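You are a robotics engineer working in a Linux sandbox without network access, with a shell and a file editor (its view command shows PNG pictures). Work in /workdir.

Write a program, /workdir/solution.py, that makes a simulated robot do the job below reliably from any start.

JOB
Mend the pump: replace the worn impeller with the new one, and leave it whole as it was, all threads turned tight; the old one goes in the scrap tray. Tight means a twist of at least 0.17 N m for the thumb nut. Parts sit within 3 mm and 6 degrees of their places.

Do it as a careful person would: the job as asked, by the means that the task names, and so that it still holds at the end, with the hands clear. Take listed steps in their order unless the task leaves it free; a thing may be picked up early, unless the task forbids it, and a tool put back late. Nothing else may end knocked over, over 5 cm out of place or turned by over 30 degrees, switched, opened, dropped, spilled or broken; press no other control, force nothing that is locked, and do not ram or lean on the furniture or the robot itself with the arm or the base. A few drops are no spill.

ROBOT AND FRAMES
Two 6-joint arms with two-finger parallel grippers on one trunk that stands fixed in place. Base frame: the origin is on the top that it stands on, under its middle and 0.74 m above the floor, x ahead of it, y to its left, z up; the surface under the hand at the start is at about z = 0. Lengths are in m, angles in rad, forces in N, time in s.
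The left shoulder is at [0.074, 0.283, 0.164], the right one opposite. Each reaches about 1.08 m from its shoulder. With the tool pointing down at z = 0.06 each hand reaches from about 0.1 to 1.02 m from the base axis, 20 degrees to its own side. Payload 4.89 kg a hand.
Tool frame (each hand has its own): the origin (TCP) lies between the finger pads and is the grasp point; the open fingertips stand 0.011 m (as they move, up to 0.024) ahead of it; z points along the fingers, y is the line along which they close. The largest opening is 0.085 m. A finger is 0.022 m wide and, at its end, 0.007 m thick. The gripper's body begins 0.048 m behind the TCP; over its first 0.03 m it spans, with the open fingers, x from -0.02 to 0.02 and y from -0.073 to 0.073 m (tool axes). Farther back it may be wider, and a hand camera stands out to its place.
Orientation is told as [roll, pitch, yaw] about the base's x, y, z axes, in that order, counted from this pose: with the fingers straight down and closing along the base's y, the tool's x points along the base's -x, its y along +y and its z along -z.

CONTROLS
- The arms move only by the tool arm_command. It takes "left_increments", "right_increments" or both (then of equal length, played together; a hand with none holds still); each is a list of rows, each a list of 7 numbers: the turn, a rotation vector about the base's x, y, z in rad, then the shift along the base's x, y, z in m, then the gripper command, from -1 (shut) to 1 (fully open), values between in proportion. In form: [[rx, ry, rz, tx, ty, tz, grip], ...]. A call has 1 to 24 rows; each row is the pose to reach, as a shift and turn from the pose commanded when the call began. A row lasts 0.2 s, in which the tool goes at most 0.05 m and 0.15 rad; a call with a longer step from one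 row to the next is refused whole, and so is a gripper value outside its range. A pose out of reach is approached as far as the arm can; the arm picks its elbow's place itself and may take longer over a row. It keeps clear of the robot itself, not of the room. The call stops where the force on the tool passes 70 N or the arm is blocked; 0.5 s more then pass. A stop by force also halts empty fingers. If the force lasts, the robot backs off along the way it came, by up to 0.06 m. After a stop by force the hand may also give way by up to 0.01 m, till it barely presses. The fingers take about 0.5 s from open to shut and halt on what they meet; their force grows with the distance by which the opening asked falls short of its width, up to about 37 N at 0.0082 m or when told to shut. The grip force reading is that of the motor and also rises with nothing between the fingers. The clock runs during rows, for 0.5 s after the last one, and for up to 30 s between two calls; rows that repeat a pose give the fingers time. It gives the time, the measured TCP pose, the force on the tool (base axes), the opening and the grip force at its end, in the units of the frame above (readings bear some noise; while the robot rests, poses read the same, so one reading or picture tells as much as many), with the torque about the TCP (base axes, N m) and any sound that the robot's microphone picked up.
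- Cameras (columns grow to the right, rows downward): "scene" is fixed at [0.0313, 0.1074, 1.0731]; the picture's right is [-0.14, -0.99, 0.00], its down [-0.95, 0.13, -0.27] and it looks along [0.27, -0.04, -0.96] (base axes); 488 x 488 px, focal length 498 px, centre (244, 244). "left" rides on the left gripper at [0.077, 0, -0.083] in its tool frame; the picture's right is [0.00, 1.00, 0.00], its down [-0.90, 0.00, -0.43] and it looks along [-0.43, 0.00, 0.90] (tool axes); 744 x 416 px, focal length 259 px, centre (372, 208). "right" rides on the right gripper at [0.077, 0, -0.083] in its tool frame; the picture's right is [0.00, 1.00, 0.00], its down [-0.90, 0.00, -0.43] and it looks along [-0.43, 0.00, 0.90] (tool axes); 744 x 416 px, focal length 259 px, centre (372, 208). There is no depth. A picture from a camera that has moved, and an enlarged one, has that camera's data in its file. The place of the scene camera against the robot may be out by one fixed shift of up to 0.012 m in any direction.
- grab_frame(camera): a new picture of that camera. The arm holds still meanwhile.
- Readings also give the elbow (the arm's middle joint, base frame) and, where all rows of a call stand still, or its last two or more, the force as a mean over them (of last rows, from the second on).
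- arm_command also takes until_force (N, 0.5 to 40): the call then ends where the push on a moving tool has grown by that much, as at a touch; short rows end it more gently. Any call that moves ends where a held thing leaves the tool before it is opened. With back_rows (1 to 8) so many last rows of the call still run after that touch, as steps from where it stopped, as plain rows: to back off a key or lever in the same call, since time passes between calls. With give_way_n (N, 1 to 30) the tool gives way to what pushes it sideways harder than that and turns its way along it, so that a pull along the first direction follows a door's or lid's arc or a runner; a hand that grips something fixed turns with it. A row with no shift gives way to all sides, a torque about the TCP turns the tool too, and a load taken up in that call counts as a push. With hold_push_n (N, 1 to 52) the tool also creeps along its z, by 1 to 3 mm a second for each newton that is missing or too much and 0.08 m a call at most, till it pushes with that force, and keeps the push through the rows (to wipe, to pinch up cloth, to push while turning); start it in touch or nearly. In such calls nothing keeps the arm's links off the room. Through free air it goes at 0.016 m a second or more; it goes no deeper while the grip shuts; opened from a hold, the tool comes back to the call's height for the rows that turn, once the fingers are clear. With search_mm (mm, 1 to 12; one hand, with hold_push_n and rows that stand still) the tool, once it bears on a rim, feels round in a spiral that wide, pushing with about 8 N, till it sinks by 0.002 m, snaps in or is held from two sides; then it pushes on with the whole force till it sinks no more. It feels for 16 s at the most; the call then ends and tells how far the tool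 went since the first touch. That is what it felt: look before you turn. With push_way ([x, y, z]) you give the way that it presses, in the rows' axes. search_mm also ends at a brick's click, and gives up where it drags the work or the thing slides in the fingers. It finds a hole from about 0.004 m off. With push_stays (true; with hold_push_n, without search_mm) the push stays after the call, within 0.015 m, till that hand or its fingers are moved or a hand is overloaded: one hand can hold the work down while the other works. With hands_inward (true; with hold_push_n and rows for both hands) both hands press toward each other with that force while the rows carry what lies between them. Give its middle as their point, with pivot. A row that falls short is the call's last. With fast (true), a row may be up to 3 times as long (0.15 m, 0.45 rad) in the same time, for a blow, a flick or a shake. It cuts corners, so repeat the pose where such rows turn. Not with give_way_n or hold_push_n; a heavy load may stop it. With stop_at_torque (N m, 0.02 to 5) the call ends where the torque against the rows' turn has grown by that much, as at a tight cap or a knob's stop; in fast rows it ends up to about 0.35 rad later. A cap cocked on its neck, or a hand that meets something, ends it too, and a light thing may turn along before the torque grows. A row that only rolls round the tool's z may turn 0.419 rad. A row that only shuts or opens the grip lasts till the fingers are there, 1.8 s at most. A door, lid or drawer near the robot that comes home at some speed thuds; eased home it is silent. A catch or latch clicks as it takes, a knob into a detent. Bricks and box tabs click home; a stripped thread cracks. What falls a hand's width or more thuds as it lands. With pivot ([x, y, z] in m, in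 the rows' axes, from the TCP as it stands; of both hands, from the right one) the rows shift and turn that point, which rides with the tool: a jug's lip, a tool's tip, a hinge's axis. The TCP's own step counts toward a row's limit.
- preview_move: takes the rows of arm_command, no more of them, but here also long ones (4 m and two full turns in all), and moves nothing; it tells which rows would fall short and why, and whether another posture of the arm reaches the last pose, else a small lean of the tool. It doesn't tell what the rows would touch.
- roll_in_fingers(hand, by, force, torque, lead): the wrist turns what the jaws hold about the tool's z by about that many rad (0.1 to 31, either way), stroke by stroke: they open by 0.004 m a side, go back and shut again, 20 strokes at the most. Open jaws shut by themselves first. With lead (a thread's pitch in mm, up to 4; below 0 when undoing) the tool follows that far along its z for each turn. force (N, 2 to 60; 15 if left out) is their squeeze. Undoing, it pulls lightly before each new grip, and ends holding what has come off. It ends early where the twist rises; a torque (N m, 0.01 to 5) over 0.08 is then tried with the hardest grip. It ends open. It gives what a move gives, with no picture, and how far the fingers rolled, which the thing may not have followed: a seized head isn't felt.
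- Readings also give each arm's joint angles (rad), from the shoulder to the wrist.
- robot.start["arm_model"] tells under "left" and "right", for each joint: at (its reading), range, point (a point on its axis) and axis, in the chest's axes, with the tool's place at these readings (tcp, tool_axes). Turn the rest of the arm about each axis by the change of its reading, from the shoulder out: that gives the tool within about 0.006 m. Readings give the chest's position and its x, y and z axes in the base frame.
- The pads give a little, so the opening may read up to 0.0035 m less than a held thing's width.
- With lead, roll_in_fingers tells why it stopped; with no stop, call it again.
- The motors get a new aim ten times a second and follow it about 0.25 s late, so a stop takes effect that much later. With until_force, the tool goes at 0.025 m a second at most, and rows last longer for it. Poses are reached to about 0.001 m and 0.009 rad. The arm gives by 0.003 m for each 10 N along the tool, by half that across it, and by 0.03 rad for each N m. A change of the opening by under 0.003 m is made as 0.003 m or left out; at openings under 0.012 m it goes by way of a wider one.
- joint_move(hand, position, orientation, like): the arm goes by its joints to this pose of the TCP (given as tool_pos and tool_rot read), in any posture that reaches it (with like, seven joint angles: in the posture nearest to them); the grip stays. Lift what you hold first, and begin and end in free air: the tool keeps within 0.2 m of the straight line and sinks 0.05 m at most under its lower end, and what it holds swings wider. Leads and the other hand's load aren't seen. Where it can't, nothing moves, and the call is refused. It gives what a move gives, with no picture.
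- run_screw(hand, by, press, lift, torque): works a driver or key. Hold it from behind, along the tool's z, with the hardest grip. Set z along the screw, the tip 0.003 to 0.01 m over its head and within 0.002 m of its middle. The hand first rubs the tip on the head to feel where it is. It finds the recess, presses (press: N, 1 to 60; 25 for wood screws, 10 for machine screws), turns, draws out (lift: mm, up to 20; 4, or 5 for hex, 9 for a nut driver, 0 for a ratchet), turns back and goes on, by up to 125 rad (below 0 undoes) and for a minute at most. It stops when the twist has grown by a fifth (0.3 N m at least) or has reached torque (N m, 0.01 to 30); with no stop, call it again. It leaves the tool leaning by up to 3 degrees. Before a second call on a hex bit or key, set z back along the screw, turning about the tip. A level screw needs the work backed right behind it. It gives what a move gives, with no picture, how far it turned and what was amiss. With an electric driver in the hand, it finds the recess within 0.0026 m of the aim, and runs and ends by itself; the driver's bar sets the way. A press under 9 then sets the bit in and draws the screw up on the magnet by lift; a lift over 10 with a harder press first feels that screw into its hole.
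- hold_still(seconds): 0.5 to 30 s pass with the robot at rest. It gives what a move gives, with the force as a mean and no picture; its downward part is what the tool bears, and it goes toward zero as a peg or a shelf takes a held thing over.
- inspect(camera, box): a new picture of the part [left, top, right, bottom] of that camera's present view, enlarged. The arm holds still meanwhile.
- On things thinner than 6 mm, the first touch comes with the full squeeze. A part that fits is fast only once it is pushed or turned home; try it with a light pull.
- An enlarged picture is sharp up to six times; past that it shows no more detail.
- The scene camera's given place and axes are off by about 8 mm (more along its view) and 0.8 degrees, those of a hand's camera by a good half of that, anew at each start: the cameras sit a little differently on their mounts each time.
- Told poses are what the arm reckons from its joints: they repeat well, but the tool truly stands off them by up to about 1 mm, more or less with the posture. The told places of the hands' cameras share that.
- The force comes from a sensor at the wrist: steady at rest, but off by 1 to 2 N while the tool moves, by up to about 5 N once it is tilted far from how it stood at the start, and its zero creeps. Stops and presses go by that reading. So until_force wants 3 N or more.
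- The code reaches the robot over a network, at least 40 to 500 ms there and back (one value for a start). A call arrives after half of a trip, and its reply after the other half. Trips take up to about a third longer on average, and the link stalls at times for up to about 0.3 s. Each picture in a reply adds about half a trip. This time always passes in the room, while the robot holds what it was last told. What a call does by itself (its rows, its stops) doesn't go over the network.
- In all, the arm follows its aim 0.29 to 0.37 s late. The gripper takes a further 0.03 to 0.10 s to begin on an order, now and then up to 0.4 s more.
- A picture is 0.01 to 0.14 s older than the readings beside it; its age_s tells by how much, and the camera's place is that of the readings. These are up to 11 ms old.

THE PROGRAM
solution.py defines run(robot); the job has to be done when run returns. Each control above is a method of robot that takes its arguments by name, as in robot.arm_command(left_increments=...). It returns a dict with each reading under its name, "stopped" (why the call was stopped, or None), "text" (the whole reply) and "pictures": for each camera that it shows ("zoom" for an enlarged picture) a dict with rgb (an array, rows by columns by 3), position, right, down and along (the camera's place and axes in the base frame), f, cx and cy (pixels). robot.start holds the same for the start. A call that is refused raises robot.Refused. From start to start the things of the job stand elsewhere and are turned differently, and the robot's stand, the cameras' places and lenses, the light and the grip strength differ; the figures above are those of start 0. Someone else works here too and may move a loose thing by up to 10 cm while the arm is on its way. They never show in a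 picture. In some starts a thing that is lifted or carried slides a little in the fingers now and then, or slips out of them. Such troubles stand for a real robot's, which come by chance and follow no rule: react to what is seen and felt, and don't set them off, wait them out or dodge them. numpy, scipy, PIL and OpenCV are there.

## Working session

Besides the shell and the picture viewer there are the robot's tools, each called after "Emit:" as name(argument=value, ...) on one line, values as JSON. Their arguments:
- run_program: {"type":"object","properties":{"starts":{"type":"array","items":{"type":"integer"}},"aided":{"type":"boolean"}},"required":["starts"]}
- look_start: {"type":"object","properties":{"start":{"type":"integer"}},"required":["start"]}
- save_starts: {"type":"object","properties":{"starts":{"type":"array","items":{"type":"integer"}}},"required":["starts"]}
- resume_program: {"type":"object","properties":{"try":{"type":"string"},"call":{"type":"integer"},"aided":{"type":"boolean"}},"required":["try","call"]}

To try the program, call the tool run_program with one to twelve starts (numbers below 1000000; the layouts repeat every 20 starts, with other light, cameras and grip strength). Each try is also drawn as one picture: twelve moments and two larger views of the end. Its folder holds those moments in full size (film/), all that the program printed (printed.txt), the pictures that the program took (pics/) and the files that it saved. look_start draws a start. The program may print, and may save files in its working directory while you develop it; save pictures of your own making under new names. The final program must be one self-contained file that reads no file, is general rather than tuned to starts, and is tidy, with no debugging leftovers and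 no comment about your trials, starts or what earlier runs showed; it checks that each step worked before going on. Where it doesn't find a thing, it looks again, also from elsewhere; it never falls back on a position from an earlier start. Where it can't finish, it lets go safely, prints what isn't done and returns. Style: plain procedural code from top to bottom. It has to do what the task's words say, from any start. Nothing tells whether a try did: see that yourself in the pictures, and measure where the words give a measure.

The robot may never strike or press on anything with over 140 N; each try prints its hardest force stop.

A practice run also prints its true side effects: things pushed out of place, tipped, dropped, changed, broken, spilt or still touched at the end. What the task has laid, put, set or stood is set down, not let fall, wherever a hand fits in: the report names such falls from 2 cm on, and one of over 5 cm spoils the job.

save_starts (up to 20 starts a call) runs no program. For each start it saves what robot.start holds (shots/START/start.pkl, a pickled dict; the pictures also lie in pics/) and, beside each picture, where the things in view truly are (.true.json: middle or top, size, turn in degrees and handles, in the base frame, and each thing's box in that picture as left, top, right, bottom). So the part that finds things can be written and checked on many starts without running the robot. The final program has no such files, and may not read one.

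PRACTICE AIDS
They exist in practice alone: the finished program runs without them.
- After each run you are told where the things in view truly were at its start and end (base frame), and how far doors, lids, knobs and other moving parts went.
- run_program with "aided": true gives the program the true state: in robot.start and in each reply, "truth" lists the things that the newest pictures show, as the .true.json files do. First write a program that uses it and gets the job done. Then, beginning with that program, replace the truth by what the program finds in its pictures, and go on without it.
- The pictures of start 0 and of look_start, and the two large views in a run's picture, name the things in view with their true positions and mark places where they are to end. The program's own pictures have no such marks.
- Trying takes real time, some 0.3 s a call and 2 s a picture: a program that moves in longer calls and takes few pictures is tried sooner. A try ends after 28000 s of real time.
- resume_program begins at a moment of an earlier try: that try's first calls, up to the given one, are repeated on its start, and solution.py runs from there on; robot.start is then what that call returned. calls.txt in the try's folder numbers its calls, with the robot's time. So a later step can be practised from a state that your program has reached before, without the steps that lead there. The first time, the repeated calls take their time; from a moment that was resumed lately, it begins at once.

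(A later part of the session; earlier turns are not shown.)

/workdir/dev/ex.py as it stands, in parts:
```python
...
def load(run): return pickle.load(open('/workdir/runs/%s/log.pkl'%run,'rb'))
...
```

```bash
cd /workdir/dev; cat p2_vision.py p3_parts.py p3b_lying.py
```

```text
# ---------------------------------------------------------------- pictures

MAT_COLOUR = np.array([110.0, 142.0, 127.0])
# Ranges of hue (degrees), saturation and value, after balancing on the mat.
TINTS = {"mat": ((125, 180), (0.12, 0.6), (0.08, 9)), "white": ((0, 360), (-1, 0.13), (0.6, 9)),
         "grey": ((0, 360), (-1, 0.12), (0.42, 9)), "black": ((0, 360), (-1, 0.3), (0, 0.42)),
         "blue": ((195, 222), (0.27, 2), (0.3, 9)), "red": ((338, 368), (0.16, 2), (0.15, 9)),
         "orange": ((8, 33), (0.3, 2), (0.15, 9)), "brass": ((37, 62), (0.3, 2), (0.25, 9)),
         "gold": ((28, 112), (0.25, 2), (0.1, 9)), "olive": ((25, 75), (0.1, 0.55), (0.1, 9))}


def mount_of(camera, picture):
    """Where a camera sits on its hand; for the scene camera, in the room."""
    turn = Rotation.from_matrix(np.array([picture["right"], picture["down"], picture["along"]]).T)
    if camera not in SIDE:
        return np.array(picture["position"]), turn
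    back = orientation(camera).inv()
    return back.apply(picture["position"] - position(camera)), back * turn


def bare_view(camera, picture):
    return SimpleNamespace(camera=camera, poses={hand: pose_of(hand) for hand in SIDE}, focal=picture["f"],
                           middle=np.array([picture["cx"], picture["cy"]]) - 0.5)


def make_view(camera, picture):
    """A picture balanced on the mat's colour, with the poses of the hands."""
    view, image = bare_view(camera, picture), picture["rgb"].astype(np.float32)
    hue, saturation, value = cv2.split(cv2.cvtColor(image * state.gain[camera] / 255, cv2.COLOR_RGB2HSV))
    mat = (hue > 115) & (hue < 182) & (saturation > 0.12) & (value > 0.15)
    if mat.mean() > 0.1:
        state.gain[camera] = (MAT_COLOUR / np.median(image[mat], axis=0)).astype(np.float32)
    image = cv2.GaussianBlur(image, (0, 0), 0.6)
    view.hsv = cv2.cvtColor(image * state.gain[camera] / 255, cv2.COLOR_RGB2HSV)
    level = image[..., :2].min(axis=2)
    view.glare = (level > 0.88 * np.percentile(level, 99.98)) & (view.hsv[..., 2] > 0.7)
    return view


def photo(camera):
    return make_view(camera, state.robot.grab_frame(camera=camera)["pictures"][camera])


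def close_up(hand, point, half):
    """An enlarged picture of what lies within half of a point."""
    lens = state.robot.start["pictures"][hand]
    pixels = project(bare_view(hand, lens), sheet(point, point[2], half, half).reshape(-1, 3))
    size = np.array(lens["rgb"].shape[1::-1])
    low = np.clip(pixels.min(axis=0), 0, size - 70)
    box = np.r_[low, np.clip(pixels.max(axis=0), low + 70, size)].astype(int).tolist()
    return make_view(hand, state.robot.inspect(camera=hand, box=box)["pictures"]["zoom"])


def camera_pose(view, mount=None):
    offset, turn = mount or state.mount[view.camera]
    if view.camera not in SIDE:
        return offset, turn
    point, yaw, lean = view.poses[view.camera]
    return point + attitude(yaw, lean).apply(offset), attitude(yaw, lean) * turn


def project(view, points, mount=None):
    place, turn = camera_pose(view, mount)
    local = (points - place) @ turn.as_matrix()
    return view.middle + view.focal * local[..., :2] / np.maximum(local[..., 2:], 1e-3)


def layer(view, name):
    """A picture's brightness ("light", as a logarithm), or where it shows glare, a tint, or brass that may glare."""
    if name == "light":
        return np.log(view.hsv[..., 2] + 0.05)
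    if name == "glare":
        return view.glare * (1 - layer(view, "mat"))
    if name == "shiny":
        return np.maximum(layer(view, "gold"), layer(view, "glare"))
    low, high = np.array(TINTS[name]).T
    inside = np.all((view.hsv - low) % 360 < high - low, axis=2).astype(np.float32)
    return inside * (1 - layer(view, "mat")) if name == "black" else inside


def sample(view, values, points, outside=None):
    """The values of a layer at a sheet of points in the room."""
    outside = float(values.mean()) if outside is None else outside
    return cv2.remap(values, project(view, points).astype(np.float32), None, cv2.INTER_LINEAR, borderValue=outside)


def sheet(centre, z, half, cell):
    """A level square of points; its first index runs along x, its second along y."""
    steps = np.arange(-round(half / cell), round(half / cell) + 1) * cell
    x, y = np.meshgrid(centre[0] + steps, centre[1] + steps, indexing="ij")
    return np.dstack([x, y, np.full_like(x, z)])


def ring_mean(values, inner, outer, cell):
    """For each cell, the mean of the values between two radii round it."""
    steps = np.arange(-int(outer / cell) - 1, int(outer / cell) + 2)
    radius = np.hypot(*np.meshgrid(steps, steps))
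    ring = np.clip(outer / cell - radius + 0.5, 0, 1) - (np.clip(inner / cell - radius + 0.5, 0, 1) if inner else 0)
    return cv2.filter2D(values, -1, (ring / ring.sum()).astype(np.float32))


def peak(scores):
    return np.unravel_index(np.argmax(scores), scores.shape)


def outline(view, corners, shrink=1):
    """The pixels that a convex body covers."""
    mask = np.zeros(np.array(view.hsv.shape[:2]) // shrink, np.uint8)
    pixels = np.clip((project(view, corners) + 0.5) / shrink - 0.5, -2000, 2000)
    return cv2.fillConvexPoly(mask, cv2.convexHull((pixels * 16).astype(np.int32)), 1, shift=4)


# ---------------------------------------------------------------- the table

TABLE_CELL = 0.005
FINGER = np.array([(x, y, z) for x in (-0.02, 0.02)
                   for y, z in ((0.04, 0.014), (0.06, 0.014), (0.08, -0.045), (0.025, -0.06))])
# The leaflet is a tent card; its corners as (towards the reader, along the fold, up).
TENT = np.array([(u, v, z) for u, z in ((0.0965, 0.0), (-0.06, 0.265), (-0.0965, 0.0)) for v in (-0.21, 0.21)])


def table_sheet(z):
    return sheet((0.3, 0.0), z, 0.9, TABLE_CELL)


def hidden_by_robot(view):
    """The pixels that show the arms or the open fingers."""
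    mask = np.zeros(view.hsv.shape[:2], np.uint8)
    place, turn = camera_pose(view)
    for hand, pose in view.poses.items():
        for side in (1, -1) if hand == view.camera else ():
            mask |= outline(view, pose[0] + attitude(*pose[1:]).apply(FINGER * [1, side, 1]))
        for ball in arm_balls(hand, pose)[:24 if hand == view.camera else None]:
            if (ball[:3] - place) @ turn.apply(UP) > 0.1:
                mask |= outline(view, ball[:3] + 1.15 * ball[3] * np.vstack([np.eye(3), -np.eye(3)]))
    return mask > 0


def seen_share(views, colour, z):
    """For each table cell, the share of the views that show that colour at that height over it."""
    shares = [sample(view, np.where(view.hidden, np.float32("nan"), layer(view, colour)), table_sheet(z), np.nan)
              for view in views]
    return (np.nansum(shares, axis=0) / (np.isfinite(shares).sum(axis=0) + 0.5)).astype(np.float32)


def find_mat(views):
    """The table cells within the mat's border, but for those under the robot's feet."""
    labels, _ = ndimage.label(ndimage.binary_opening(seen_share(views, "mat", 0.0) > 0.3, iterations=3))
    mat = ((labels > 0) & (np.bincount(labels.ravel())[labels] * TABLE_CELL ** 2 > 0.04)).astype(np.uint8)
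    if not mat.any():
        raise Trouble("the mat was not found")
    feet = cdist(table_sheet(0.0)[..., :2].reshape(-1, 2), [*map(arm_base, SIDE), (-0.02, 0.0)]) < [0.08, 0.08, 0.05]
    return (cv2.fillConvexPoly(mat, cv2.convexHull(cv2.findNonZero(mat)), 1) > 0) & ~feet.any(axis=1).reshape(mat.shape)


def find_leaflet(views):
    """Fit the tent card's outline to the white paper in all views; give its corners."""
    papers = [(1.5 * layer(view, "white") - 1.5 * layer(view, "mat") - 0.5) * ~view.hidden for view in views]
    small = [cv2.resize(paper, np.array(paper.shape[::-1]) // 4, interpolation=cv2.INTER_AREA) for paper in papers]

    def corners(guess):
        return Rotation.from_rotvec(UP * guess[2]).apply(TENT) + at(guess, 0.0)

    def misfit(guess):
        return -sum(float((outline(view, corners(guess), 4) * paper).sum()) for view, paper in zip(views, small))

    level = table_sheet(0.1)
    votes = sum(sample(view, paper, level, 0.0) for view, paper in zip(views, papers))
    middle = level[peak(np.where(state.mat, ndimage.gaussian_filter(votes, 0.05 / TABLE_CELL), -np.inf))]
    guesses = [at(xy, yaw) for xy in sheet(middle, 0.0, 0.12, 0.06).reshape(-1, 3) for yaw in np.arange(16) * np.pi / 8]
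    fits = [minimise(misfit, guess, [0.03, 0.03, 0.2]) for guess in sorted(guesses, key=misfit)[:6]]
    return corners(min(fits, key=misfit))


def minimise(cost, guess, steps):
    simplex = guess + np.vstack([np.zeros(len(steps)), np.diag(steps)])
    options = {"initial_simplex": simplex, "xatol": min(steps) / 30, "fatol": np.inf}
    return optimize.minimize(cost, guess, method="Nelder-Mead", options=options).x


def patch_scores(views, colour, z, radius):
    """For each table cell, how well the views agree on a lone patch of that colour at that height over it."""
    votes = seen_share(views, colour, z)
    scores = ring_mean(votes, 0, radius, TABLE_CELL) - 2 * ring_mean(votes, 1.6 * radius, 2.4 * radius, TABLE_CELL)
    return scores * ndimage.binary_erosion(state.mat, iterations=4)


def find_patch(views, colour, z, radius):
    scores = patch_scores(views, colour, z, radius)
    return table_sheet(z)[peak(scores)][:2] if scores.max() > 0.15 else None


def hide_leaflet(views):
    for view in views:
        view.hidden = hidden_by_robot(view) | (outline(view, state.leaflet) > 0)


def read_table(views):
    """Find the leaflet and the bare mat; give where the pump, the tray and the new impeller are."""
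    for view in views:
        view.hidden = hidden_by_robot(view)
    state.mat = find_mat(views)
    state.leaflet = find_leaflet(views)
    state.bare = state.mat & ndimage.binary_closing(seen_share(views, "mat", 0.0) > 0.5)
    pump = find_patch(views, "blue", 0.188, 0.05)
    hide_leaflet(views)
    return pump, find_patch(views, "red", 0.01, 0.06), find_patch(views, "orange", 0.018, 0.02)
# ---------------------------------------------------------------- parts seen from close by

# A pattern is the least score that counts and its rings: (layer, inner radius, outer radius, weight).
STRAINER_RIM = (0.4, [("blue", 0.044, 0.048, 0.25), ("blue", 0.044, 0.052, 0.25), ("blue", 0.044, 0.056, 0.25),
                      ("blue", 0.044, 0.06, 0.25), ("blue", 0.06, 0.075, -1)])
FLANGE = (0.4, [("grey", 0.046, 0.053, 1), ("grey", 0.056, 0.061, -1)])
GASKET = (0.15, [("light", 0.0254, 0.0262, -1), ("light", 0.0244, 0.0251, 0.5), ("light", 0.0266, 0.0273, 0.5)])
POST = (0.05, [("light", 0.0052, 0.0066, 1), ("light", 0.0074, 0.0088, -1)])
STUD = (0.25, [("light", 0, 0.0015, 0.6), ("light", 0, 0.0025, 0.4), ("light", 0.0033, 0.006, -1)])
NUT_FACE = (0.92, [("shiny", 0.004, 0.0105, 1), ("brass", 0.016, 0.022, -1), ("glare", 0, 0.002, -0.5),
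                   ("light", 0.0032, 0.006, 0.5), ("light", 0, 0.0026, -0.5)])
COVER_PLATE = (0.45, [("black", 0, 0.027, 1), ("black", 0.047, 0.056, -1)])
IMPELLER_DISC = (0.5, [("orange", 0, 0.022, 1), ("orange", 0.027, 0.035, -1)])
WORN_DISC = (0.4, [("olive", 0, 0.022, 1), ("olive", 0.027, 0.035, -1)])
HUB_FACE = (0.25, [("light", 0.003, 0.0055, 0.7), ("light", 0, 0.0023, -0.7), ("mat", 0, 0.012, -1)])
TRAY = (0.3, [("red", 0, 0.075, 1), ("mat", 0, 0.075, -1)])
IN_TRAY = (1.1, [("olive", 0, 0.018, 1), ("red", 0.027, 0.04, 1)])
BARE_MAT = (0.93, [("mat", 0, 0.055, 1)])

# Heights on the pump, and how far the studs stand from its axis.
SPOUT_Z, FLANGE_Z, GASKET_Z, COVER_Z, STUD_Z, NUT_TOP, RIM_Z = 0.099, 0.129, 0.150, 0.152, 0.166, 0.180, 0.185
STUD_RADIUS = 0.036


def locate(view, pattern, guess, reach, others=()):
    """The middle of a round thing that lies at the height of guess and within reach of it, or None."""
    least, rings = pattern
    layers = {name: layer(view, name) for name, *_ in rings}
    coarse = max(0.0004, reach / 130)
    for cell, half in ((coarse, reach), (0.0002, 2 * coarse)):
        points = sheet(guess, guess[2], half, cell)
        scores = np.zeros(points.shape[:2])
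        for name, inner, outer, weight in rings:
            edge = int(outer / cell) + 2
            values = sample(view, layers[name], sheet(guess, guess[2], (len(points) // 2 + edge) * cell, cell))
            scores += weight * ring_mean(values, inner, outer, cell)[edge:-edge, edge:-edge]
        if guess[2] < 0.1 and reach > 0.05:
            scores -= 9 * sample(view, outline(view, state.leaflet).astype(np.float32), points, 1.0)
        for other in others:
            scores -= 9 * (np.linalg.norm(points[..., :2] - other, axis=2) < 0.025)
        guess = points[peak(scores)]
    note("locate", pattern, scores.max(), guess) #DEV
    return guess if scores.max() > least else None


# Each reader takes a view and a guess; it gives a thing's middle and the heading of its axis, or None.

def round_reader(pattern, reach):
    def read(view, guess):
        middle = locate(view, pattern, guess, reach)
        return None if middle is None else (middle, 0.0)
    return read


def read_strainer(view, guess):
    """The strainer's top, and the heading of one of its 24 spokes."""
    middle = locate(view, STRAINER_RIM, guess, 0.02)
    if middle is None:
        return None
    angles = np.linspace(0, 2 * np.pi, 720, endpoint=False)
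    points = middle + np.linspace(0.036, 0.042, 6)[:, None, None] * np.c_[heading(angles).T, 0 * angles]
    return middle, np.angle(sample(view, layer(view, "blue"), points).mean(axis=0) @ np.exp(24j * angles)) / 24


def read_nuts(view, guess):
    """The point midway between the two nuts on the pump."""
    first = locate(view, NUT_FACE, guess, STUD_RADIUS + 0.012)
    second = None if first is None else locate(view, NUT_FACE, 2 * guess - first, 0.025, [first[:2]])
    if second is None or abs(distance(first, second) - 2 * STUD_RADIUS) > 0.009:
        return None
    return (first + second) / 2, bearing(first - second)


def read_chamber(view, guess):
    """The gasket of the open pump, and the posts under the studs, which are found by their glittering threads."""
    middle = locate(view, GASKET, guess, 0.008)
    if middle is None:
        return None
    light = layer(view, "light")
    glitter = np.abs(light - cv2.GaussianBlur(light, (0, 0), view.focal / 250))
    angles = np.linspace(0, 2 * np.pi, 1440, endpoint=False)
    points = np.linspace(0.004, 0.014, 20)[:, None, None] * UP + middle + STUD_RADIUS * np.c_[heading(angles).T, 0 * angles]
    scores = ndimage.gaussian_filter1d(sample(view, glitter, points).mean(axis=0), 12, mode="wrap")
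    arm = STUD_RADIUS * at(heading(angles[np.argmax(scores[:720] * scores[720:])]), 0.0)
    first, second = locate(view, POST, middle + arm, 0.004), locate(view, POST, middle - arm, 0.004)
    if first is None or second is None or distance((first + second) / 2, middle) > 0.002:
        return None
    return middle, bearing(first - second)


def cover_edge(grown):
    """Points round the cover's plate, whose outline is stretched over three circles."""
    angles = np.linspace(0, 2 * np.pi, 180, endpoint=False)
    support = np.maximum(0.028, STUD_RADIUS * np.abs(np.cos(angles)) + 0.009) + grown
    radii = (support / np.maximum(np.cos(angles[:, None] - angles), 1e-6)).min(axis=1)
    return radii * np.exp(1j * angles)


def read_cover(view, guess):
    """The cover's plate, from the step to black round its edge."""
    cell, half = 0.0003, 0.066
    black = cv2.GaussianBlur(sample(view, layer(view, "black"), sheet(guess, guess[2], half, cell)), (0, 0), 3)
    edges = np.array([cover_edge(-0.001), cover_edge(0.001)])

    def misfit(fit):
        points = (edges * np.exp(1j * fit[2]) + complex(fit[0] + half, fit[1] + half)) / cell
        inside, outside = ndimage.map_coordinates(black, [points.real, points.imag], order=1, mode="nearest")
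        return (outside - inside).mean()

    guesses = [at(xy, yaw) for xy in sheet((0, 0), 0.0, 0.014, 0.002).reshape(-1, 3) for yaw in np.arange(30) * np.pi / 30]
    fit = minimise(misfit, min(guesses, key=misfit), [0.001, 0.001, 0.03])
    note("cover", -misfit(fit), guess + at(fit, 0.0), np.degrees(fit[2])) #DEV
    return (guess + at(fit, 0.0), fit[2]) if misfit(fit) < -0.25 else None


def locate_spout(views, centre):
    """The heading of the pale stub that sticks out of the pump's side, or None."""
    angles = np.linspace(-np.pi, np.pi, 720, endpoint=False)
    radii = np.linspace(0.060, 0.065, 6)[:, None]
    points = np.dstack([centre[0] + radii * np.cos(angles), centre[1] + radii * np.sin(angles),
                        np.full((len(radii), len(angles)), SPOUT_Z)])
    total, weight = 0.0, 0.3
    for view in views:
        pale = sample(view, layer(view, "grey"), points).mean(axis=0)
        stub = ndimage.uniform_filter1d(pale, 29, mode="wrap")
        stub -= np.maximum(np.roll(stub, 29), np.roll(stub, -29)) / 2 + (np.roll(stub, 29) + np.roll(stub, -29)) / 4
        in_sight = np.clip(((camera_pose(view)[0][:2] - centre[:2]) @ heading(angles) - 0.01) / 0.03, 0, 1)
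        total, weight = total + stub * in_sight, weight + in_sight
    scores = ndimage.gaussian_filter1d(total / weight, 3, mode="wrap")
    note("spout", scores.max(), np.degrees(angles[np.argmax(scores)])) #DEV
    return angles[np.argmax(scores)] if scores.max() > 0.3 else None


def crossing(views, points):
    """Where the lines of sight from the views through these points meet; upright lines keep the points' height."""
    matrix, target = 0.02 * np.diag(UP), 0.02 * UP * points[0]
    for view, point in zip(views, points):
        ray = point - camera_pose(view)[0]
        across = np.eye(3) - np.outer(ray, ray) / (ray @ ray)
        matrix, target = matrix + across, target + across @ point
    return np.linalg.solve(matrix, target)


def fit_mount(hand, sightings, marks):
    """Correct a hand camera's mount so that all sightings (view, index of the mark, pixel) agree."""
    offset, turn = state.mount[hand]

    def mount(x):
        return offset + x[:3], turn * Rotation.from_rotvec(x[3:6])

    def moved(x):
        return [mark + at(by, 0.0) for mark, by in zip(marks, x[6:].reshape(-1, 2))]

    def errors(x):
        misses = [(project(view, moved(x)[k], mount(x)) - pixel) * 250 / view.focal for view, k, pixel in sightings]
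        return np.concatenate([*misses, x[:3] * 40, x[3:6] * 10])

    fit = optimize.least_squares(errors, np.zeros(6 + 2 * len(marks)), loss="soft_l1", f_scale=0.3, x_scale=0.01)
    state.mount[hand] = mount(fit.x)
    note("mount", hand, len(sightings), np.median(np.abs(fit.fun[:-6])), np.abs(fit.fun[:-6]).max(), fit.x[:6] * 1000) #DEV
    return moved(fit.x)


# ---------------------------------------------------------------- parts that lie any way up
# A shape is a list of convex pieces, each given by points round it; z counts from the part's foot.

def turned(*profile):
    angles = np.linspace(0, 2 * np.pi, 20, endpoint=False)
    return np.vstack([np.c_[radius * heading(angles).T, np.full(len(angles), z)] for radius, z in profile])


NUT_SHAPE = [turned((0.0064, 0), (0.0064, 0.002)), turned((0.0048, 0), (0.0048, 0.012)),
             turned((0.0048, 0.012), (0.0114, 0.0155), (0.0114, 0.026))]
STRAINER_SHAPE = [turned((0.052, 0), (0.052, 0.0545)), turned((0.0148, 0.054), (0.0148, 0.072))]
IMPELLER_SHAPE = [turned((0.022, 0), (0.022, 0.002), (0.02, 0.0065), (0.008, 0.014)), turned((0.007, 0), (0.007, 0.024))]
COVER_SHAPE = [np.array([(edge.real, edge.imag, z) for edge in cover_edge(0.0)[::3] for z in (0, 0.003)]),
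               turned((0.014, 0), (0.014, 0.018))]
PUMP_SHAPE = turned((0.058, 0), (0.058, 0.135), (0.045, 0.18))


def silhouette(view, part, foot, turn):
    return np.bitwise_or.reduce([outline(view, foot + turn.apply(piece), 3) for piece in part.shape])


def tint_evidence(view, part, guess):
    """For each pixel of a reduced picture, 1 where it shows a part's tint, -1 where not and 0 where it is hidden."""
    width = int(0.06 * part.size * view.focal / np.linalg.norm(camera_pose(view)[0] - guess)) * 2 + 1
    tint, hidden = layer(view, part.tint), hidden_by_robot(view)
    if guess[2] < 0.1:
        hidden |= outline(view, at(state.pump.xy, 0.0) + PUMP_SHAPE) > 0
    else:
        tint *= 1 - layer(view, "white")
    tint = cv2.morphologyEx(tint, cv2.MORPH_CLOSE, np.ones((width, width)))
    return cv2.resize((2 * tint - 1) * ~hidden, np.array(tint.shape[::-1]) // 3, interpolation=cv2.INTER_AREA)


def fit_shape(views, part, guess):
    """How a part lies whose middle is near guess, by its outlines in several views: (foot, rotation), or None.

    Where the outlines leave it open which end is up, the way that was tried in vain is avoided."""
    evidence = [tint_evidence(view, part, guess) for view in views]
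    points = np.vstack(part.shape)
    areas = [silhouette(view, part, guess - part.half * UP, Rotation.identity()).sum() + 1.0 for view in views]

    def placed(fit):
        turn = Rotation.from_rotvec([fit[3], fit[4], 0.0]) * Rotation.from_rotvec(UP * fit[5])
        return guess + fit[:3] - part.half * turn.apply(UP), turn

    def misfit(fit):
        foot, turn = placed(fit)
        lowest, axis = foot[2] + turn.apply(points)[:, 2].min(), turn.apply(UP)
        match = np.mean([(silhouette(view, part, foot, turn) * seen).sum() / area for view, seen, area in zip(views, evidence, areas)])
        unlikely = 30 * max(-lowest, 0) + 5 * np.clip(lowest, 0, 0.025) if guess[2] < 0.1 else -0.04 * axis[2]
        return unlikely + 0.1 * axis @ part.doubt + 10 * max(np.linalg.norm(fit[:3]) - part.size, 0) - match

    steps = np.r_[np.full(3, part.size / 5), 0.3, 0.3, 0.3]
    yaws = np.arange(6 if part.name == "cover" else 1) * np.pi / 6
    attitudes = [np.r_[tilt * heading(k * np.pi / 4), yaw] for yaw in yaws for tilt in np.arange(5) * np.pi / 4
                 for k in range(8 if tilt else 1)]
    best = np.zeros(6)
    for _ in range(3):
        starts = sorted((np.r_[best[:3], turn] for turn in attitudes), key=misfit)
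        upper, lower = [[start for start in starts if (np.hypot(*start[3:5]) < 1.6) == side][:2] for side in (True, False)]
        best = min((minimise(misfit, minimise(misfit, start, steps), steps / 3) for start in [best, *upper, *lower]), key=misfit)
    foot, turn = placed(best)
    inside = [silhouette(view, part, foot, turn) for view in views]
    beside = [cv2.dilate(mask, np.ones((3, 3)), iterations=int(mask.sum() ** 0.5 / 6) + 1) - mask for mask in inside]
    match = [np.mean([(mask * seen).sum() / (mask.sum() + 1.0) for mask, seen in zip(masks, evidence)]) for masks in (inside, beside)]
    note("shape", part.name, match, foot, turn.apply(UP)) #DEV
    sunk = distance(foot, state.pump.xy) < 0.03 and guess[2] + best[2] < min(part.seat, GASKET_Z) + part.half - 0.008
    return (foot, turn) if match[0] - match[1] > 1.1 and not sunk else None


def likeliest_place(views, part, ruled_out):
    """Where, on the table or on the pump, the views best agree on a part's tint; None where they don't."""
    places = []
    for floor in (0.002, GASKET_Z):
        cells = table_sheet(floor + part.half)
        from_pump = np.linalg.norm(cells[..., :2] - state.pump.xy, axis=2)
        scores = patch_scores(views, part.tint, floor + part.half, 0.55 * part.size)
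        scores *= from_pump < 0.035 + part.size if floor == GASKET_Z else from_pump > 0.04 + part.size / 2
        for other in ruled_out:
            scores *= np.linalg.norm(cells - other, axis=2) > 0.8 * part.size
        places.append((scores.max(), cells[peak(scores)]))
    score, place = max(places, key=lambda place: place[0])
    note("likely", part.name, score, place) #DEV
    return place if score > 0.08 else None
```

```bash
cd /workdir/runs; for s in 41 51 53 46; do echo "#### $s"; grep -n -E "DROP|Trouble|=====|gather|STOPPED|Not done" 027_start$s/notes.txt | cut -c1-220 | tail -32; done
```

```text
#### 41
1:Trouble plan: [np.str_('tighten the first'), np.str_('lift off the cover'), np.str_('put the worn')]
2:   0    0.0 ===== find the things
10:  31   42.3 ===== take off the strainer
33:  98  138.7 ===== measure the pump
82: 173  230.7 ===== undo the first nut
131: 353  463.0 ===== undo the second nut
184: 532  690.2 ===== lift off the cover
193: 563  733.3 DROP cover [0.5243 0.4151 0.2307]
217:    raise Trouble("the %s slipped out of the fingers" % part.name)
218:<run_path>.Trouble: the cover slipped out of the fingers
219:Trouble: the cover slipped out of the fingers.
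224: 601  792.6 gather cover left ([0.5299 0.5198 0.0303] 1.832 [ 0.  0. -0.]) True 0
228: 627  826.0 ===== put the worn impeller in the scrap tray
240: 660  869.9 DROP worn impeller [ 0.2901 -0.0683  0.239 ]
266:    raise Trouble("the %s slipped out of the fingers" % part.name)
267:<run_path>.Trouble: the worn impeller slipped out of the fingers
268:Trouble: the worn impeller slipped out of the fingers.
272: 700  938.5 gather worn impeller left ([ 0.2984 -0.0728  0.0416] -3.81 [ 0.2164  0.2739 -0.    ]) True -0.3491
278: 726  976.1 ===== fit the new impeller
289:    hand = {"pump": part.take_off, "aside": pick_up}.get(part.place, gather)(part)
290:  File "solution.py", line 1234, in gather
308:Trouble: the left hand fell short of [ 0.322 -0.21   0.45 ].
328:Trouble: the left hand fell short of [ 0.322 -0.211  0.38 ].
348:Trouble: the left hand fell short of [ 0.322 -0.211  0.38 ].
368:Trouble: the left hand fell short of [ 0.322 -0.211  0.38 ].
388:Trouble: the left hand fell short of [ 0.322 -0.211  0.38 ].
389:Not done: fit the new impeller; put the cover back; tighten the second nut; tighten the first nut; snap the strainer on; clear the hands.
#### 51
1:Trouble plan: [np.str_('put the cover'), np.str_('fit the new'), np.str_('undo the first nut')]
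2:   0    0.0 ===== find the things
10:  31   45.5 ===== take off the strainer
36: 104  163.1 ===== measure the pump
85: 179  263.0 ===== undo the first nut
132: 350  504.6 DROP nut [ 0.3244 -0.1551  0.24  ]
156:    raise Trouble("the %s slipped out of the fingers" % part.name)
157:<run_path>.Trouble: the nut slipped out of the fingers
158:Trouble: the nut slipped out of the fingers.
163: 388  568.0 gather nut right ([ 0.325  -0.1556  0.0396] 0.745 [ 0. -0.  0.]) True 0
167: 414  603.8 ===== undo the second nut
217: 592  850.6 ===== lift off the cover
227: 626  900.1 ===== put the worn impeller in the scrap tray
243: 665  953.5 ===== fit the new impeller
248: 697 1015.8 gather new impeller right ([-0.1042 -0.2273  0.0476] 0.08864 [ 0. -0.  0.]) True 0
250: 712 1038.8 DROP new impeller [ 0.2586 -0.0974  0.2383]
285:    raise Trouble("the %s slipped out of the fingers" % part.name)
286:<run_path>.Trouble: the new impeller slipped out of the fingers
287:Trouble: the new impeller slipped out of the fingers.
291: 751 1106.9 gather new impeller right ([ 0.3598 -0.0506  0.0399] 1.227 [ 0. -0.  0.]) True 0
303: 793 1163.8 ===== put the cover back
310: 823 1214.0 DROP cover [ 0.4257 -0.0155  0.2293]
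345:    raise Trouble("the %s slipped out of the fingers" % part.name)
346:<run_path>.Trouble: the cover slipped out of the fingers
347:Trouble: the cover slipped out of the fingers.
382:    hand = {"pump": part.take_off, "aside": pick_up}.get(part.place, gather)(part)
383:  File "solution.py", line 1234, in gather
400:Trouble: the left hand fell short of [0.45 0.52 0.5 ].
421:Trouble: the left hand fell short of [0.45 0.52 0.5 ].
442:Trouble: the left hand fell short of [0.45 0.52 0.5 ].
463:Trouble: the left hand fell short of [0.45 0.52 0.5 ].
464:Not done: put the cover back; tighten the second nut; tighten the first nut; snap the strainer on; clear the hands.
#### 53
43: 122  176.5 ===== measure the pump
92: 196  273.8 ===== undo the first nut
142: 376  522.4 ===== undo the second nut
192: 549  757.9 ===== lift off the cover
202: 585  812.4 ===== put the worn impeller in the scrap tray
214: 613  851.5 DROP worn impeller [ 0.2926 -0.0314  0.2394]
240:    raise Trouble("the %s slipped out of the fingers" % part.name)
241:<run_path>.Trouble: the worn impeller slipped out of the fingers
242:Trouble: the worn impeller slipped out of the fingers.
246: 652  918.8 gather worn impeller right ([ 0.3754 -0.075   0.0402] 0.5762 [ 0. -0.  0.]) True 0
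252: 678  954.4 ===== fit the new impeller
255: 709 1017.2 gather new impeller left ([0.3048 0.2303 0.0485] -0.2376 [-0. -0.  0.]) True 0
257: 725 1040.4 DROP new impeller [ 0.2998 -0.0465  0.2387]
292:    raise Trouble("the %s slipped out of the fingers" % part.name)
293:<run_path>.Trouble: the new impeller slipped out of the fingers
294:Trouble: the new impeller slipped out of the fingers.
297: 765 1115.3 gather new impeller right ([ 0.4014 -0.0548  0.0371] -1.896 [0. 0. 0.]) False 0
321: 862 1267.4 ===== put the cover back
339:    hand = {"pump": part.take_off, "aside": pick_up}.get(part.place, gather)(part)
340:  File "solution.py", line 1234, in gather
358:Trouble: the right hand fell short of [ 0.45 -0.52  0.5 ].
379:Trouble: the right hand fell short of [ 0.45 -0.52  0.5 ].
400:Trouble: the right hand fell short of [ 0.45 -0.52  0.5 ].
414:    hand = {"pump": part.take_off, "aside": pick_up}.get(part.place, gather)(part)
415:  File "solution.py", line 1234, in gather
433:Trouble: the right hand fell short of [ 0.45 -0.52  0.5 ].
456: 970 1493.1 gather cover left ([ 0.555  -0.225   0.0325] -2.414 [ 0.232  -0.2608  0.    ]) True 0.3491
458: 988 1521.1 DROP cover [0.659  0.3006 0.3804]
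485:    raise Trouble("the %s slipped out of the fingers" % part.name)
486:<run_path>.Trouble: the cover slipped out of the fingers
487:Trouble: the cover slipped out of the fingers.
488:Not done: put the cover back; tighten the second nut; tighten the first nut; snap the strainer on; clear the hands.
#### 46
1:Trouble plan: [np.str_('lift off the cover'), np.str_('put the worn'), np.str_('fit the new')]
2:   0    0.0 ===== find the things
10:  31   44.7 ===== take off the strainer
35:  97  143.1 ===== measure the pump
84: 172  244.2 ===== undo the first nut
96: 220  314.3 STOPPED stopped in row 5 (left hand): the torque grew by the amount asked; the commanded pose is now the measured one
138: 379  529.8 ===== undo the second nut
189: 555  770.3 ===== lift off the cover
198: 578  808.1 DROP cover [0.497  0.243  0.3799]
222:    raise Trouble("the %s slipped out of the fingers" % part.name)
223:<run_path>.Trouble: the cover slipped out of the fingers
224:Trouble: the cover slipped out of the fingers.
275:    hand = {"pump": part.take_off, "aside": pick_up}.get(part.place, gather)(part)
276:  File "solution.py", line 1234, in gather
280:    raise Trouble("the %s was not found" % part.name)
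281:<run_path>.Trouble: the cover was not found
282:Trouble: the cover was not found.
332:    hand = {"pump": part.take_off, "aside": pick_up}.get(part.place, gather)(part)
333:  File "solution.py", line 1234, in gather
337:    raise Trouble("the %s was not found" % part.name)
338:<run_path>.Trouble: the cover was not found
339:Trouble: the cover was not found.
372:    hand = {"pump": part.take_off, "aside": pick_up}.get(part.place, gather)(part)
373:  File "solution.py", line 1234, in gather
390:Trouble: the left hand fell short of [0.45 0.52 0.5 ].
411:Trouble: the left hand fell short of [0.45 0.52 0.5 ].
412:Not done: lift off the cover; put the worn impeller in the scrap tray; fit the new impeller; put the cover back; tighten the second nut; tighten the first nut; snap the strainer on; clear the hands.
```

```bash
cd /workdir/runs; sed -n 272,310p 027_start41/notes.txt | grep -v '^    \|\^\^' | cut -c1-230; echo; sed -n 347,402p 027_start51/notes.txt | grep -v '^    \|\^\^' | cut -c1-230; echo; sed -n 321,360p 027_start53/notes.txt | grep -v '^    \|\^\^'| cut -c1-230; ls 027_start51; tail -5 027_start51/calls.txt | cut -c1-400
```

```text
 700  938.5 gather worn impeller left ([ 0.2984 -0.0728  0.0416] -3.81 [ 0.2164  0.2739 -0.    ]) True -0.3491
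 710  952.3 grip [ 0.2983 -0.0732  0.0408] 0.0135
 719  966.8 locate TRAY 0.8273 [ 0.3382 -0.201   0.008 ]
 723  973.5 down worn impeller [ 0.332  -0.2051  0.0446]
 726  976.1       TRUE worn impeller (0.339 -0.201 0.016) 155 0
 726  976.1 locate IN_TRAY 1.928 [ 0.3365 -0.1991  0.01  ]
 726  976.1 ===== fit the new impeller
Traceback (most recent call last):
  File "solution.py", line 1758, in run
  File "solution.py", line 1658, in fit_loose_part
  File "solution.py", line 1333, in fit
  File "solution.py", line 1271, in take
  File "solution.py", line 1234, in gather
  File "solution.py", line 1022, in search
  File "solution.py", line 854, in look_round
  File "solution.py", line 257, in rise
  File "solution.py", line 1899, in move
  File "solution.py", line 206, in move
<run_path>.OutOfReach: the left hand fell short of [ 0.322 -0.21   0.45 ]
Trouble: the left hand fell short of [ 0.322 -0.21   0.45 ].
Traceback (most recent call last):
  File "solution.py", line 1757, in run

Trouble: the cover slipped out of the fingers.
 835 1231.6       TRUE pump cover (0.426 -0.023 0.009) 125 0
 843 1239.8 likely cover 0.3798 [-0.255 -0.535  0.011]
 845 1241.7 preview right hand would fall short: row 11, 12, 13, 14, 15, 16, 17, 18 (row 11: joint 6 at its end (1 is at the shoulder); short by 0.169 m and 7.365 rad; no clear posture reach
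 846 1241.7 preview right hand would fall short: row 12, 13, 14, 15, 16, 17, 18 (row 12: joint 6 at its end (1 is at the shoulder); short by 0.139 m and 8.098 rad; no clear posture reaches t
 847 1241.7 preview right hand would fall short: row 12, 13, 14, 15, 16, 17, 18 (row 12: joint 1 at its end (1 is at the shoulder); short by 0.109 m and 0.471 rad; another posture of the arm
 848 1241.7 preview right hand would fall short: row 12, 13, 14, 15, 16, 17, 18 (row 12: joint 1 at its end (1 is at the shoulder); short by 0.129 m and 0.314 rad; another posture of the arm
 850 1244.0 preview right hand would fall short: row 11, 12, 13, 14, 15, 16, 17, 18 (row 11: joint 6 at its end (1 is at the shoulder); short by 0.177 m and 7.33 rad; no clear posture reache
 851 1244.0 preview right hand would fall short: row 12, 13, 14, 15, 16, 17, 18 (row 12: joint 6 at its end (1 is at the shoulder); short by 0.131 m and 8.011 rad; another posture of the arm
 852 1244.0 preview right hand would fall short: row 12, 13, 14, 15, 16, 17, 18 (row 12: joint 1 at its end (1 is at the shoulder); short by 0.127 m and 0.611 rad; another posture of the arm
 853 1244.0 preview right hand would fall short: row 12, 13, 14, 15, 16, 17, 18 (row 12: joint 1 at its end (1 is at the shoulder); short by 0.161 m and 0.384 rad; another posture of the arm
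 855 1246.5 preview right hand would fall short: row 11, 12, 13, 14, 15, 16, 17, 18 (row 11: joint 6 at its end (1 is at the shoulder); short by 0.187 m and 7.295 rad; another posture of the
 856 1246.5 preview right hand would fall short: row 12, 13, 14, 15, 16, 17, 18 (row 12: joint 6 at its end (1 is at the shoulder); short by 0.123 m and 7.871 rad; another posture of the arm
 857 1246.5 preview right hand would fall short: row 12, 13, 14, 15, 16, 17, 18 (row 12: joint 1 at its end (1 is at the shoulder); short by 0.154 m and 0.82 rad; another posture of the arm 
 858 1246.5 preview right hand would fall short: row 12, 13, 14, 15, 16, 17, 18 (row 12: joint 1 at its end (1 is at the shoulder); short by 0.203 m and 0.419 rad; another posture of the arm
 858 1246.5 likely cover 0.237 [-0.135 -0.015  0.011]
 869 1266.8 preview left hand would fall short: row 5, 6 (row 5: the arm would meet the robot's body; short by 0.027 m and 0.209 rad; another posture of the arm reaches the last pose)
 870 1266.8 preview left hand would fall short: row 11, 12, 13, 14, 15, 16, 17, 18 (row 11: the arm would meet the robot's body; short by 0.021 m and 0.157 rad; another posture of the arm re
 871 1266.8 preview left hand would fall short: row 3, 4, 5, 6 (row 3: the arm would meet the robot's body; short by 0.014 m and 0.122 rad; no clear posture reaches the last pose from here; 
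 872 1266.8 preview left hand would fall short: row 10, 11, 12, 13, 14, 15, 16, 17, 18 (row 10: the arm would meet the robot's body; short by 0.04 m and 0.332 rad; no clear posture reaches t
 872 1266.8 shape cover (0.8454 -0.09112) [-0.0663 -0.0115  0.077 ] [-0.0211 -0.5547 -0.8318]
 875 1274.6 preview left hand would fall short: row 1, 2, 3 (row 1: the arm would meet the robot's body; short by 0.015 m and 0.017 rad; another posture of the arm reaches the last pose)
 876 1274.6 preview left hand would fall short: row 2, 3, 4, 5, 6 (row 2: the arm would meet the robot's body; short by 0.088 m and 0.14 rad; another posture of the arm reaches the last pose
 877 1274.6 preview left hand would fall short: row 2, 3, 4, 5, 6 (row 2: the arm would meet the robot's body; short by 0.111 m and 0.541 rad; another posture of the arm reaches the last pos
 877 1274.6 likely cover 0.232 [ 0.435 -0.035  0.011]
Traceback (most recent call last):
  File "solution.py", line 1758, in run
  File "solution.py", line 1658, in fit_loose_part
  File "solution.py", line 1333, in fit
  File "solution.py", line 1271, in take
  File "solution.py", line 1234, in gather
  File "solution.py", line 1028, in search
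  File "solution.py", line 1006, in examine
  File "solution.py", line 280, in rest
  File "solution.py", line 1899, in move
  File "solution.py", line 206, in move
<run_path>.OutOfReach: the left hand fell short of [0.45 0.52 0.5 ]
Trouble: the left hand fell short of [0.45 0.52 0.5 ].
 880 1279.3 preview left hand would fall short: row 1, 2, 3, 4 (row 1: the arm would meet the robot's body; short by 0.022 m and 0.052 rad; another posture of the arm reaches the last pose)
Traceback (most recent call last):

 862 1267.4 ===== put the cover back
 865 1273.2 preview right hand would fall short: row 15, 16, 17, 18 (row 15: joint 4 at its end (1 is at the shoulder); short by 0.05 m and 0.017 rad; another posture of the arm reaches the 
 866 1273.2 preview right hand would fall short: row 7, 8, 9, 10, 11, 12, 13, 14, 15, 16, 17, 18 (row 7: joint 6 at its end (1 is at the shoulder); short by 0.051 m and 0.314 rad; another po
 867 1273.2 preview right hand would fall short: row 15, 16, 17, 18 (row 15: joint 4 at its end (1 is at the shoulder); short by 0.05 m and 0.017 rad; another posture of the arm reaches the 
 868 1273.2 preview right hand would fall short: row 7, 8, 9, 10, 11, 12, 13, 14, 15, 16, 17, 18 (row 7: joint 6 at its end (1 is at the shoulder); short by 0.051 m and 0.314 rad; another po
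 870 1275.7 preview right hand would fall short: row 1, 2, 3, 4, 5, 6 (row 1: joint 6 at its end (1 is at the shoulder); short by 0.048 m and 0.244 rad; another posture of the arm reaches th
 871 1275.7 preview right hand would fall short: row 2, 3, 4, 5, 6 (row 2: joint 6 at its end (1 is at the shoulder); short by 0.042 m and 0.07 rad; another posture of the arm reaches the la
 874 1282.0       TRUE new impeller (0.252 0.008 0.149) 136 0
Traceback (most recent call last):
  File "solution.py", line 1758, in run
  File "solution.py", line 1658, in fit_loose_part
  File "solution.py", line 1333, in fit
  File "solution.py", line 1271, in take
  File "solution.py", line 1234, in gather
  File "solution.py", line 1022, in search
  File "solution.py", line 853, in look_round
  File "solution.py", line 280, in rest
  File "solution.py", line 1899, in move
  File "solution.py", line 206, in move
<run_path>.OutOfReach: the right hand fell short of [ 0.45 -0.52  0.5 ]
Trouble: the right hand fell short of [ 0.45 -0.52  0.5 ].
 880 1296.9 preview right hand would fall short: row 6 (row 6: joint 6 at its end (1 is at the shoulder); short by 0.004 m and 0.07 rad; another posture of the arm reaches the last pose)
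Traceback (most recent call last):
calls.txt
film
film.png
log.pkl
notes.txt
pics
printed.txt
solution.py
895 1294.7 s arm_command
896 1295.0 s preview_move
897 1295.2 s preview_move
898 1297.0 s arm_command
899 1298.5 s arm_command
```

```bash
cd /workdir/dev; cat off.py t25.py ed.py ex.py; python3 - <<'E'
import pickle
for s in (41,51,53,46):
    L=pickle.load(open(f'/workdir/runs/027_start{s}/log.pkl','rb'))
    print(s)
    for d in L['pics'][-4:] if s!=53 else [d for d in L['pics'] if 880<d['call']<925][-6:]:
        r=d['read']
        print(d['call'],d['camera'],d['where'][-4:],[ (r[h+'_tool_pos'],r[h+'_joint angles']) for h in ('left','right')])
E
```

```text
from ex import *
import glob,time
NOTES=[]
def note(*a): NOTES.append(a)
def use(*parts):
    g=globals()
    exec(compile(''.join(open('/workdir/dev/'+p).read() for p in parts),'parts','exec'),g)
use('p1_motion.py','p2_vision.py','p3_parts.py','p3b_lying.py','p4_handling.py','p5_job.py')
np.set_printoptions(linewidth=220,suppress=True)
def mk(l):
    state.reply=l['read']
    if l['hand']=='scene': state.mount['scene']=mount_of('scene',l['pic'])
    v=make_view(l['hand'],l['pic']); v.image=l['pic']['rgb']*state.gain[l['hand']]; return v
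def nominal():
    state.mount={h:(np.array([0.077,0,-0.0831]),Rotation.from_euler('xyz',[-0.4448,0,np.pi/2])) for h in SIDE}
    state.gain={h:np.ones(3,np.float32) for h in ('left','right','scene')}
def truth(L):
    T={}
    for l in L:
        for x in l['truth'] or []: T[x['name']]=x
    return T
def surveys(): return [os.path.basename(r) for r in sorted(glob.glob('/workdir/runs/01[78]_start*'),key=lambda r:int(r.split('start')[1]))]
def rect(v,c,z,half,n=300): return sample(v,v.image,sheet(c,z,half,2*half/n),0)
def cal(L,tag='cal',pattern=NUT_FACE,name='thumb nut',z=0.18):
    nominal(); S=[]; C=[l for l in L if l['tag']==tag]; h=C[0]['hand']
    N=[at(x['centre'],z) for x in max([c['truth'] for c in C]+([L[0]['truth'],L[3]['truth'],L[6]['truth']] if tag!='cal' else []),key=lambda t:sum(x['name']==name for x in t)) if x['name']==name]
    for l in C:
        v=mk(l)
        for k,n in enumerate(N):
            p=locate(v,pattern,n,0.03)
            if p is not None: S.append((v,k,project(v,p)))
    return h,fit_mount(h,S,N),N

def pics(run,*where):
    D=pickle.load(open('/workdir/runs/%s/log.pkl'%run,'rb'))['pics']
    F=[f[:-4] for f in sorted(glob.glob('/workdir/runs/%s/pics/*.png'%run),key=lambda f:int(os.path.basename(f).split('_')[0])) if not os.path.basename(f).startswith('000')]
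    F=F[len(F)-len(D):] if len(F)>=len(D) else F
    return [dict(d,run=run,file=f) for d,f in zip(D,F) if all(any(w==x for x in d['where']) for w in where)]
def vw(d):
    f=d['file']
    p=json.load(open(f+'.json')); p['rgb']=cv2.imread(f+'.png')[...,::-1].copy()
    if not hasattr(state,'mount'): nominal()
    state.reply=d['read']; state.mount[d['camera']]=d['mount']; state.gain[d['camera']]=d['gain']
    v=make_view(d['camera'],p); v.image=p['rgb']*state.gain[d['camera']]; v.raw=p['rgb']; return v
def tr(d,name): return [x for x in d['truth'] or [] if x['name']==name]
from off import *
def restore(run,at_):
    st=pickle.load(open('/workdir/runs/%s/log.pkl'%run,'rb'))['stages']; k=[k for k in st if k.startswith(at_)][0]
    sv=pickle.loads(st[k][1]); state.parts=make_parts(); state.strainer=state.parts[0]; state.load=dict.fromkeys(SIDE)
    vars(state).update(sv['state'])
    for p,v in zip(state.parts,sv['parts']): vars(p).update(v)
if __name__=='__main__':
  restore('026_start3','put the cover')
  g=np.array([0.38,-0.555,0.011])
  print(state.leaflet)
  for h in (0.09,0.16,0.25):
    z=g[2]+h; yaws=neutral_yaw('right',g)+np.linspace(-2.36,2.36,4)
    print([round(room('right',upright(g[:2]-(0.01+0.55*h)*heading(y),z,y)),3) for y in yaws])
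  for hand,p in (('left',(0.216,-0.245,0.38)),('left',(0.257,-0.187,0.04)),('right',(0.2686,0.3432,0.0477)),('right',(0.185,0.305,0.05))):
    p=np.array(p); print(hand,p,[round(gap(arm_balls(hand,upright(p,p[2],neutral_yaw(hand,p)+t)),arm_balls(OTHER[hand],rest_pose(OTHER[hand]))),3) for t in np.linspace(-2.6,2.6,9)])
  ims=[vw(d).raw for d in pics('026_start0') if 882<=d['call']<=894]
  mont(ims,3,scale=0.55)
def sub(f,*pairs):
    s=open('/workdir/dev/'+f).read()
    for a,b in zip(pairs[::2],pairs[1::2]):
        assert s.count(a)==1,(s.count(a),a)
        s=s.replace(a,b)
    open('/workdir/dev/'+f,'w').write(s)
def between(f,a,b,new):
    s=open('/workdir/dev/'+f).read(); assert s.count(a)==1,(s.count(a),a); i=s.index(a); j=s.index(b,i+1) if b else len(s)
    open('/workdir/dev/'+f,'w').write(s[:i]+new+s[j:])
import pickle,cv2,numpy as np,sys,os,glob
def load(run): return pickle.load(open('/workdir/runs/%s/log.pkl'%run,'rb'))
def mont(ims,cols,out='/tmp/m.png',scale=1):
    ims=[np.dstack([i]*3) if i.ndim==2 else i for i in ims]
    ims=[cv2.resize(np.clip(i,0,255).astype(np.uint8),None,fx=scale,fy=scale,interpolation=cv2.INTER_AREA if scale<1 else cv2.INTER_CUBIC) for i in ims]
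    H=max(i.shape[0] for i in ims);W=max(i.shape[1] for i in ims)
    M=np.zeros((H*((len(ims)+cols-1)//cols),W*cols,3),np.uint8)
    for k,i in enumerate(ims): M[k//cols*H:k//cols*H+i.shape[0],k%cols*W:k%cols*W+i.shape[1]]=i
    cv2.imwrite(out,M[...,::-1]); print(M.shape)
import json
def layout(s):
    T={}
    for f in glob.glob('/workdir/shots/%d/pics/*.true.json'%(s%20)):
        t=json.load(open(f)); t=t.get('things',t) if isinstance(t,dict) else t
        for x in t: T[x['name']]=x
    if s%20==11: T['pump leaflet']=dict(centre=[-0.212,0.079,0.133],yaw=44.0,size=[.42,.193,.265])
    return T
41
693 left ['gather', 'search', 'examine', 'close_up'] [([0.1609, -0.0575, 0.2397], [1.084, -0.021, 0.0, 1.871, 1.857, 1.571, 0.998]), ([0.4497, -0.52, 0.499], [-0.592, -0.182, 0.0, 1.332, 1.141, 1.569, -0.003])]
696 left ['gather', 'search', 'examine', 'close_up'] [([0.2833, -0.2046, 0.2401], [1.023, 0.4, 0.0, 1.358, 1.752, 1.567, 2.503]), ([0.4497, -0.52, 0.499], [-0.592, -0.182, 0.0, 1.332, 1.141, 1.569, -0.003])]
719 left ['run', 'scrap', 'find', 'close_up'] [([0.4074, -0.1654, 0.2386], [0.836, 0.443, 0.0, 1.3, 1.738, 1.571, 1.358]), ([0.4497, -0.52, 0.499], [-0.592, -0.182, 0.0, 1.332, 1.141, 1.569, -0.003])]
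726 left ['run', 'run', 'scrap', 'close_up'] [([0.3216, -0.2106, 0.0765], [1.101, 0.628, 0.0, 1.484, 2.089, 1.92, 1.627]), ([0.45, -0.5196, 0.4993], [-0.592, -0.182, 0.0, 1.332, 1.141, 1.569, -0.003])]
51
839 right ['gather', 'search', 'look_round', 'photo'] [([0.4507, 0.5201, 0.5002], [-0.59, -0.187, 0.0, 1.337, 1.155, 1.571, 0.0]), ([0.4257, -0.0145, 0.4502], [0.59, 0.122, 0.0, 1.175, 1.299, 1.571, 0.007])]
843 right ['gather', 'search', 'look_round', 'photo'] [([0.4507, 0.5201, 0.5002], [-0.59, -0.187, 0.0, 1.337, 1.155, 1.571, 0.0]), ([0.4253, -0.0157, 0.4498], [0.586, 0.119, 0.0, 1.178, 1.297, 1.569, -2.103])]
865 left ['gather', 'search', 'examine', 'close_up'] [([-0.06, 0.1116, 0.2612], [1.525, -0.454, 0.0, 2.133, 1.676, 1.571, -0.579]), ([0.4507, -0.5191, 0.4995], [-0.588, -0.183, 0.0, 1.335, 1.15, 1.569, 0.0])]
868 left ['gather', 'search', 'examine', 'close_up'] [([-0.1718, 0.128, 0.2608], [1.876, -0.332, 0.0, 2.063, 1.73, 1.574, 0.565]), ([0.4507, -0.5191, 0.4995], [-0.588, -0.183, 0.0, 1.335, 1.15, 1.569, 0.0])]
53
922 left ['gather', 'search', 'look_round', 'photo'] [([0.4197, 0.1999, 0.4495], [0.227, -0.18, 0.0, 1.468, 1.286, 1.573, -2.103]), ([0.4492, -0.5215, 0.5005], [-0.6, 0.305, 0.0, 0.81, 4.252, -1.562, 3.06])]
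46
1089 left ['gather', 'search', 'examine', 'close_up'] [([0.311, 0.1378, 0.2403], [0.48, -0.309, 0.0, 2.101, 1.792, 1.569, 2.651]), ([0.4497, -0.5202, 0.5001], [-0.588, -0.18, 0.0, 1.33, 1.143, 1.576, 0.005])]
1096 left ['gather', 'search', 'examine', 'close_up'] [([-0.0145, 0.0921, 0.261], [1.384, -0.44, 0.0, 2.128, 1.688, 1.569, -0.576]), ([0.4498, -0.5202, 0.5001], [-0.588, -0.18, 0.0, 1.328, 1.141, 1.576, 0.005])]
1099 left ['gather', 'search', 'examine', 'close_up'] [([-0.071, 0.1021, 0.2614], [1.562, -0.417, 0.0, 2.114, 1.695, 1.573, 0.005]), ([0.4497, -0.5202, 0.5001], [-0.588, -0.18, 0.0, 1.328, 1.143, 1.576, 0.005])]
1102 left ['gather', 'search', 'examine', 'close_up'] [([-0.1754, 0.0586, 0.2607], [1.833, -0.176, 0.0, 1.951, 1.778, 1.571, 1.054]), ([0.4498, -0.5202, 0.5001], [-0.588, -0.18, 0.0, 1.33, 1.143, 1.576, 0.005])]
```

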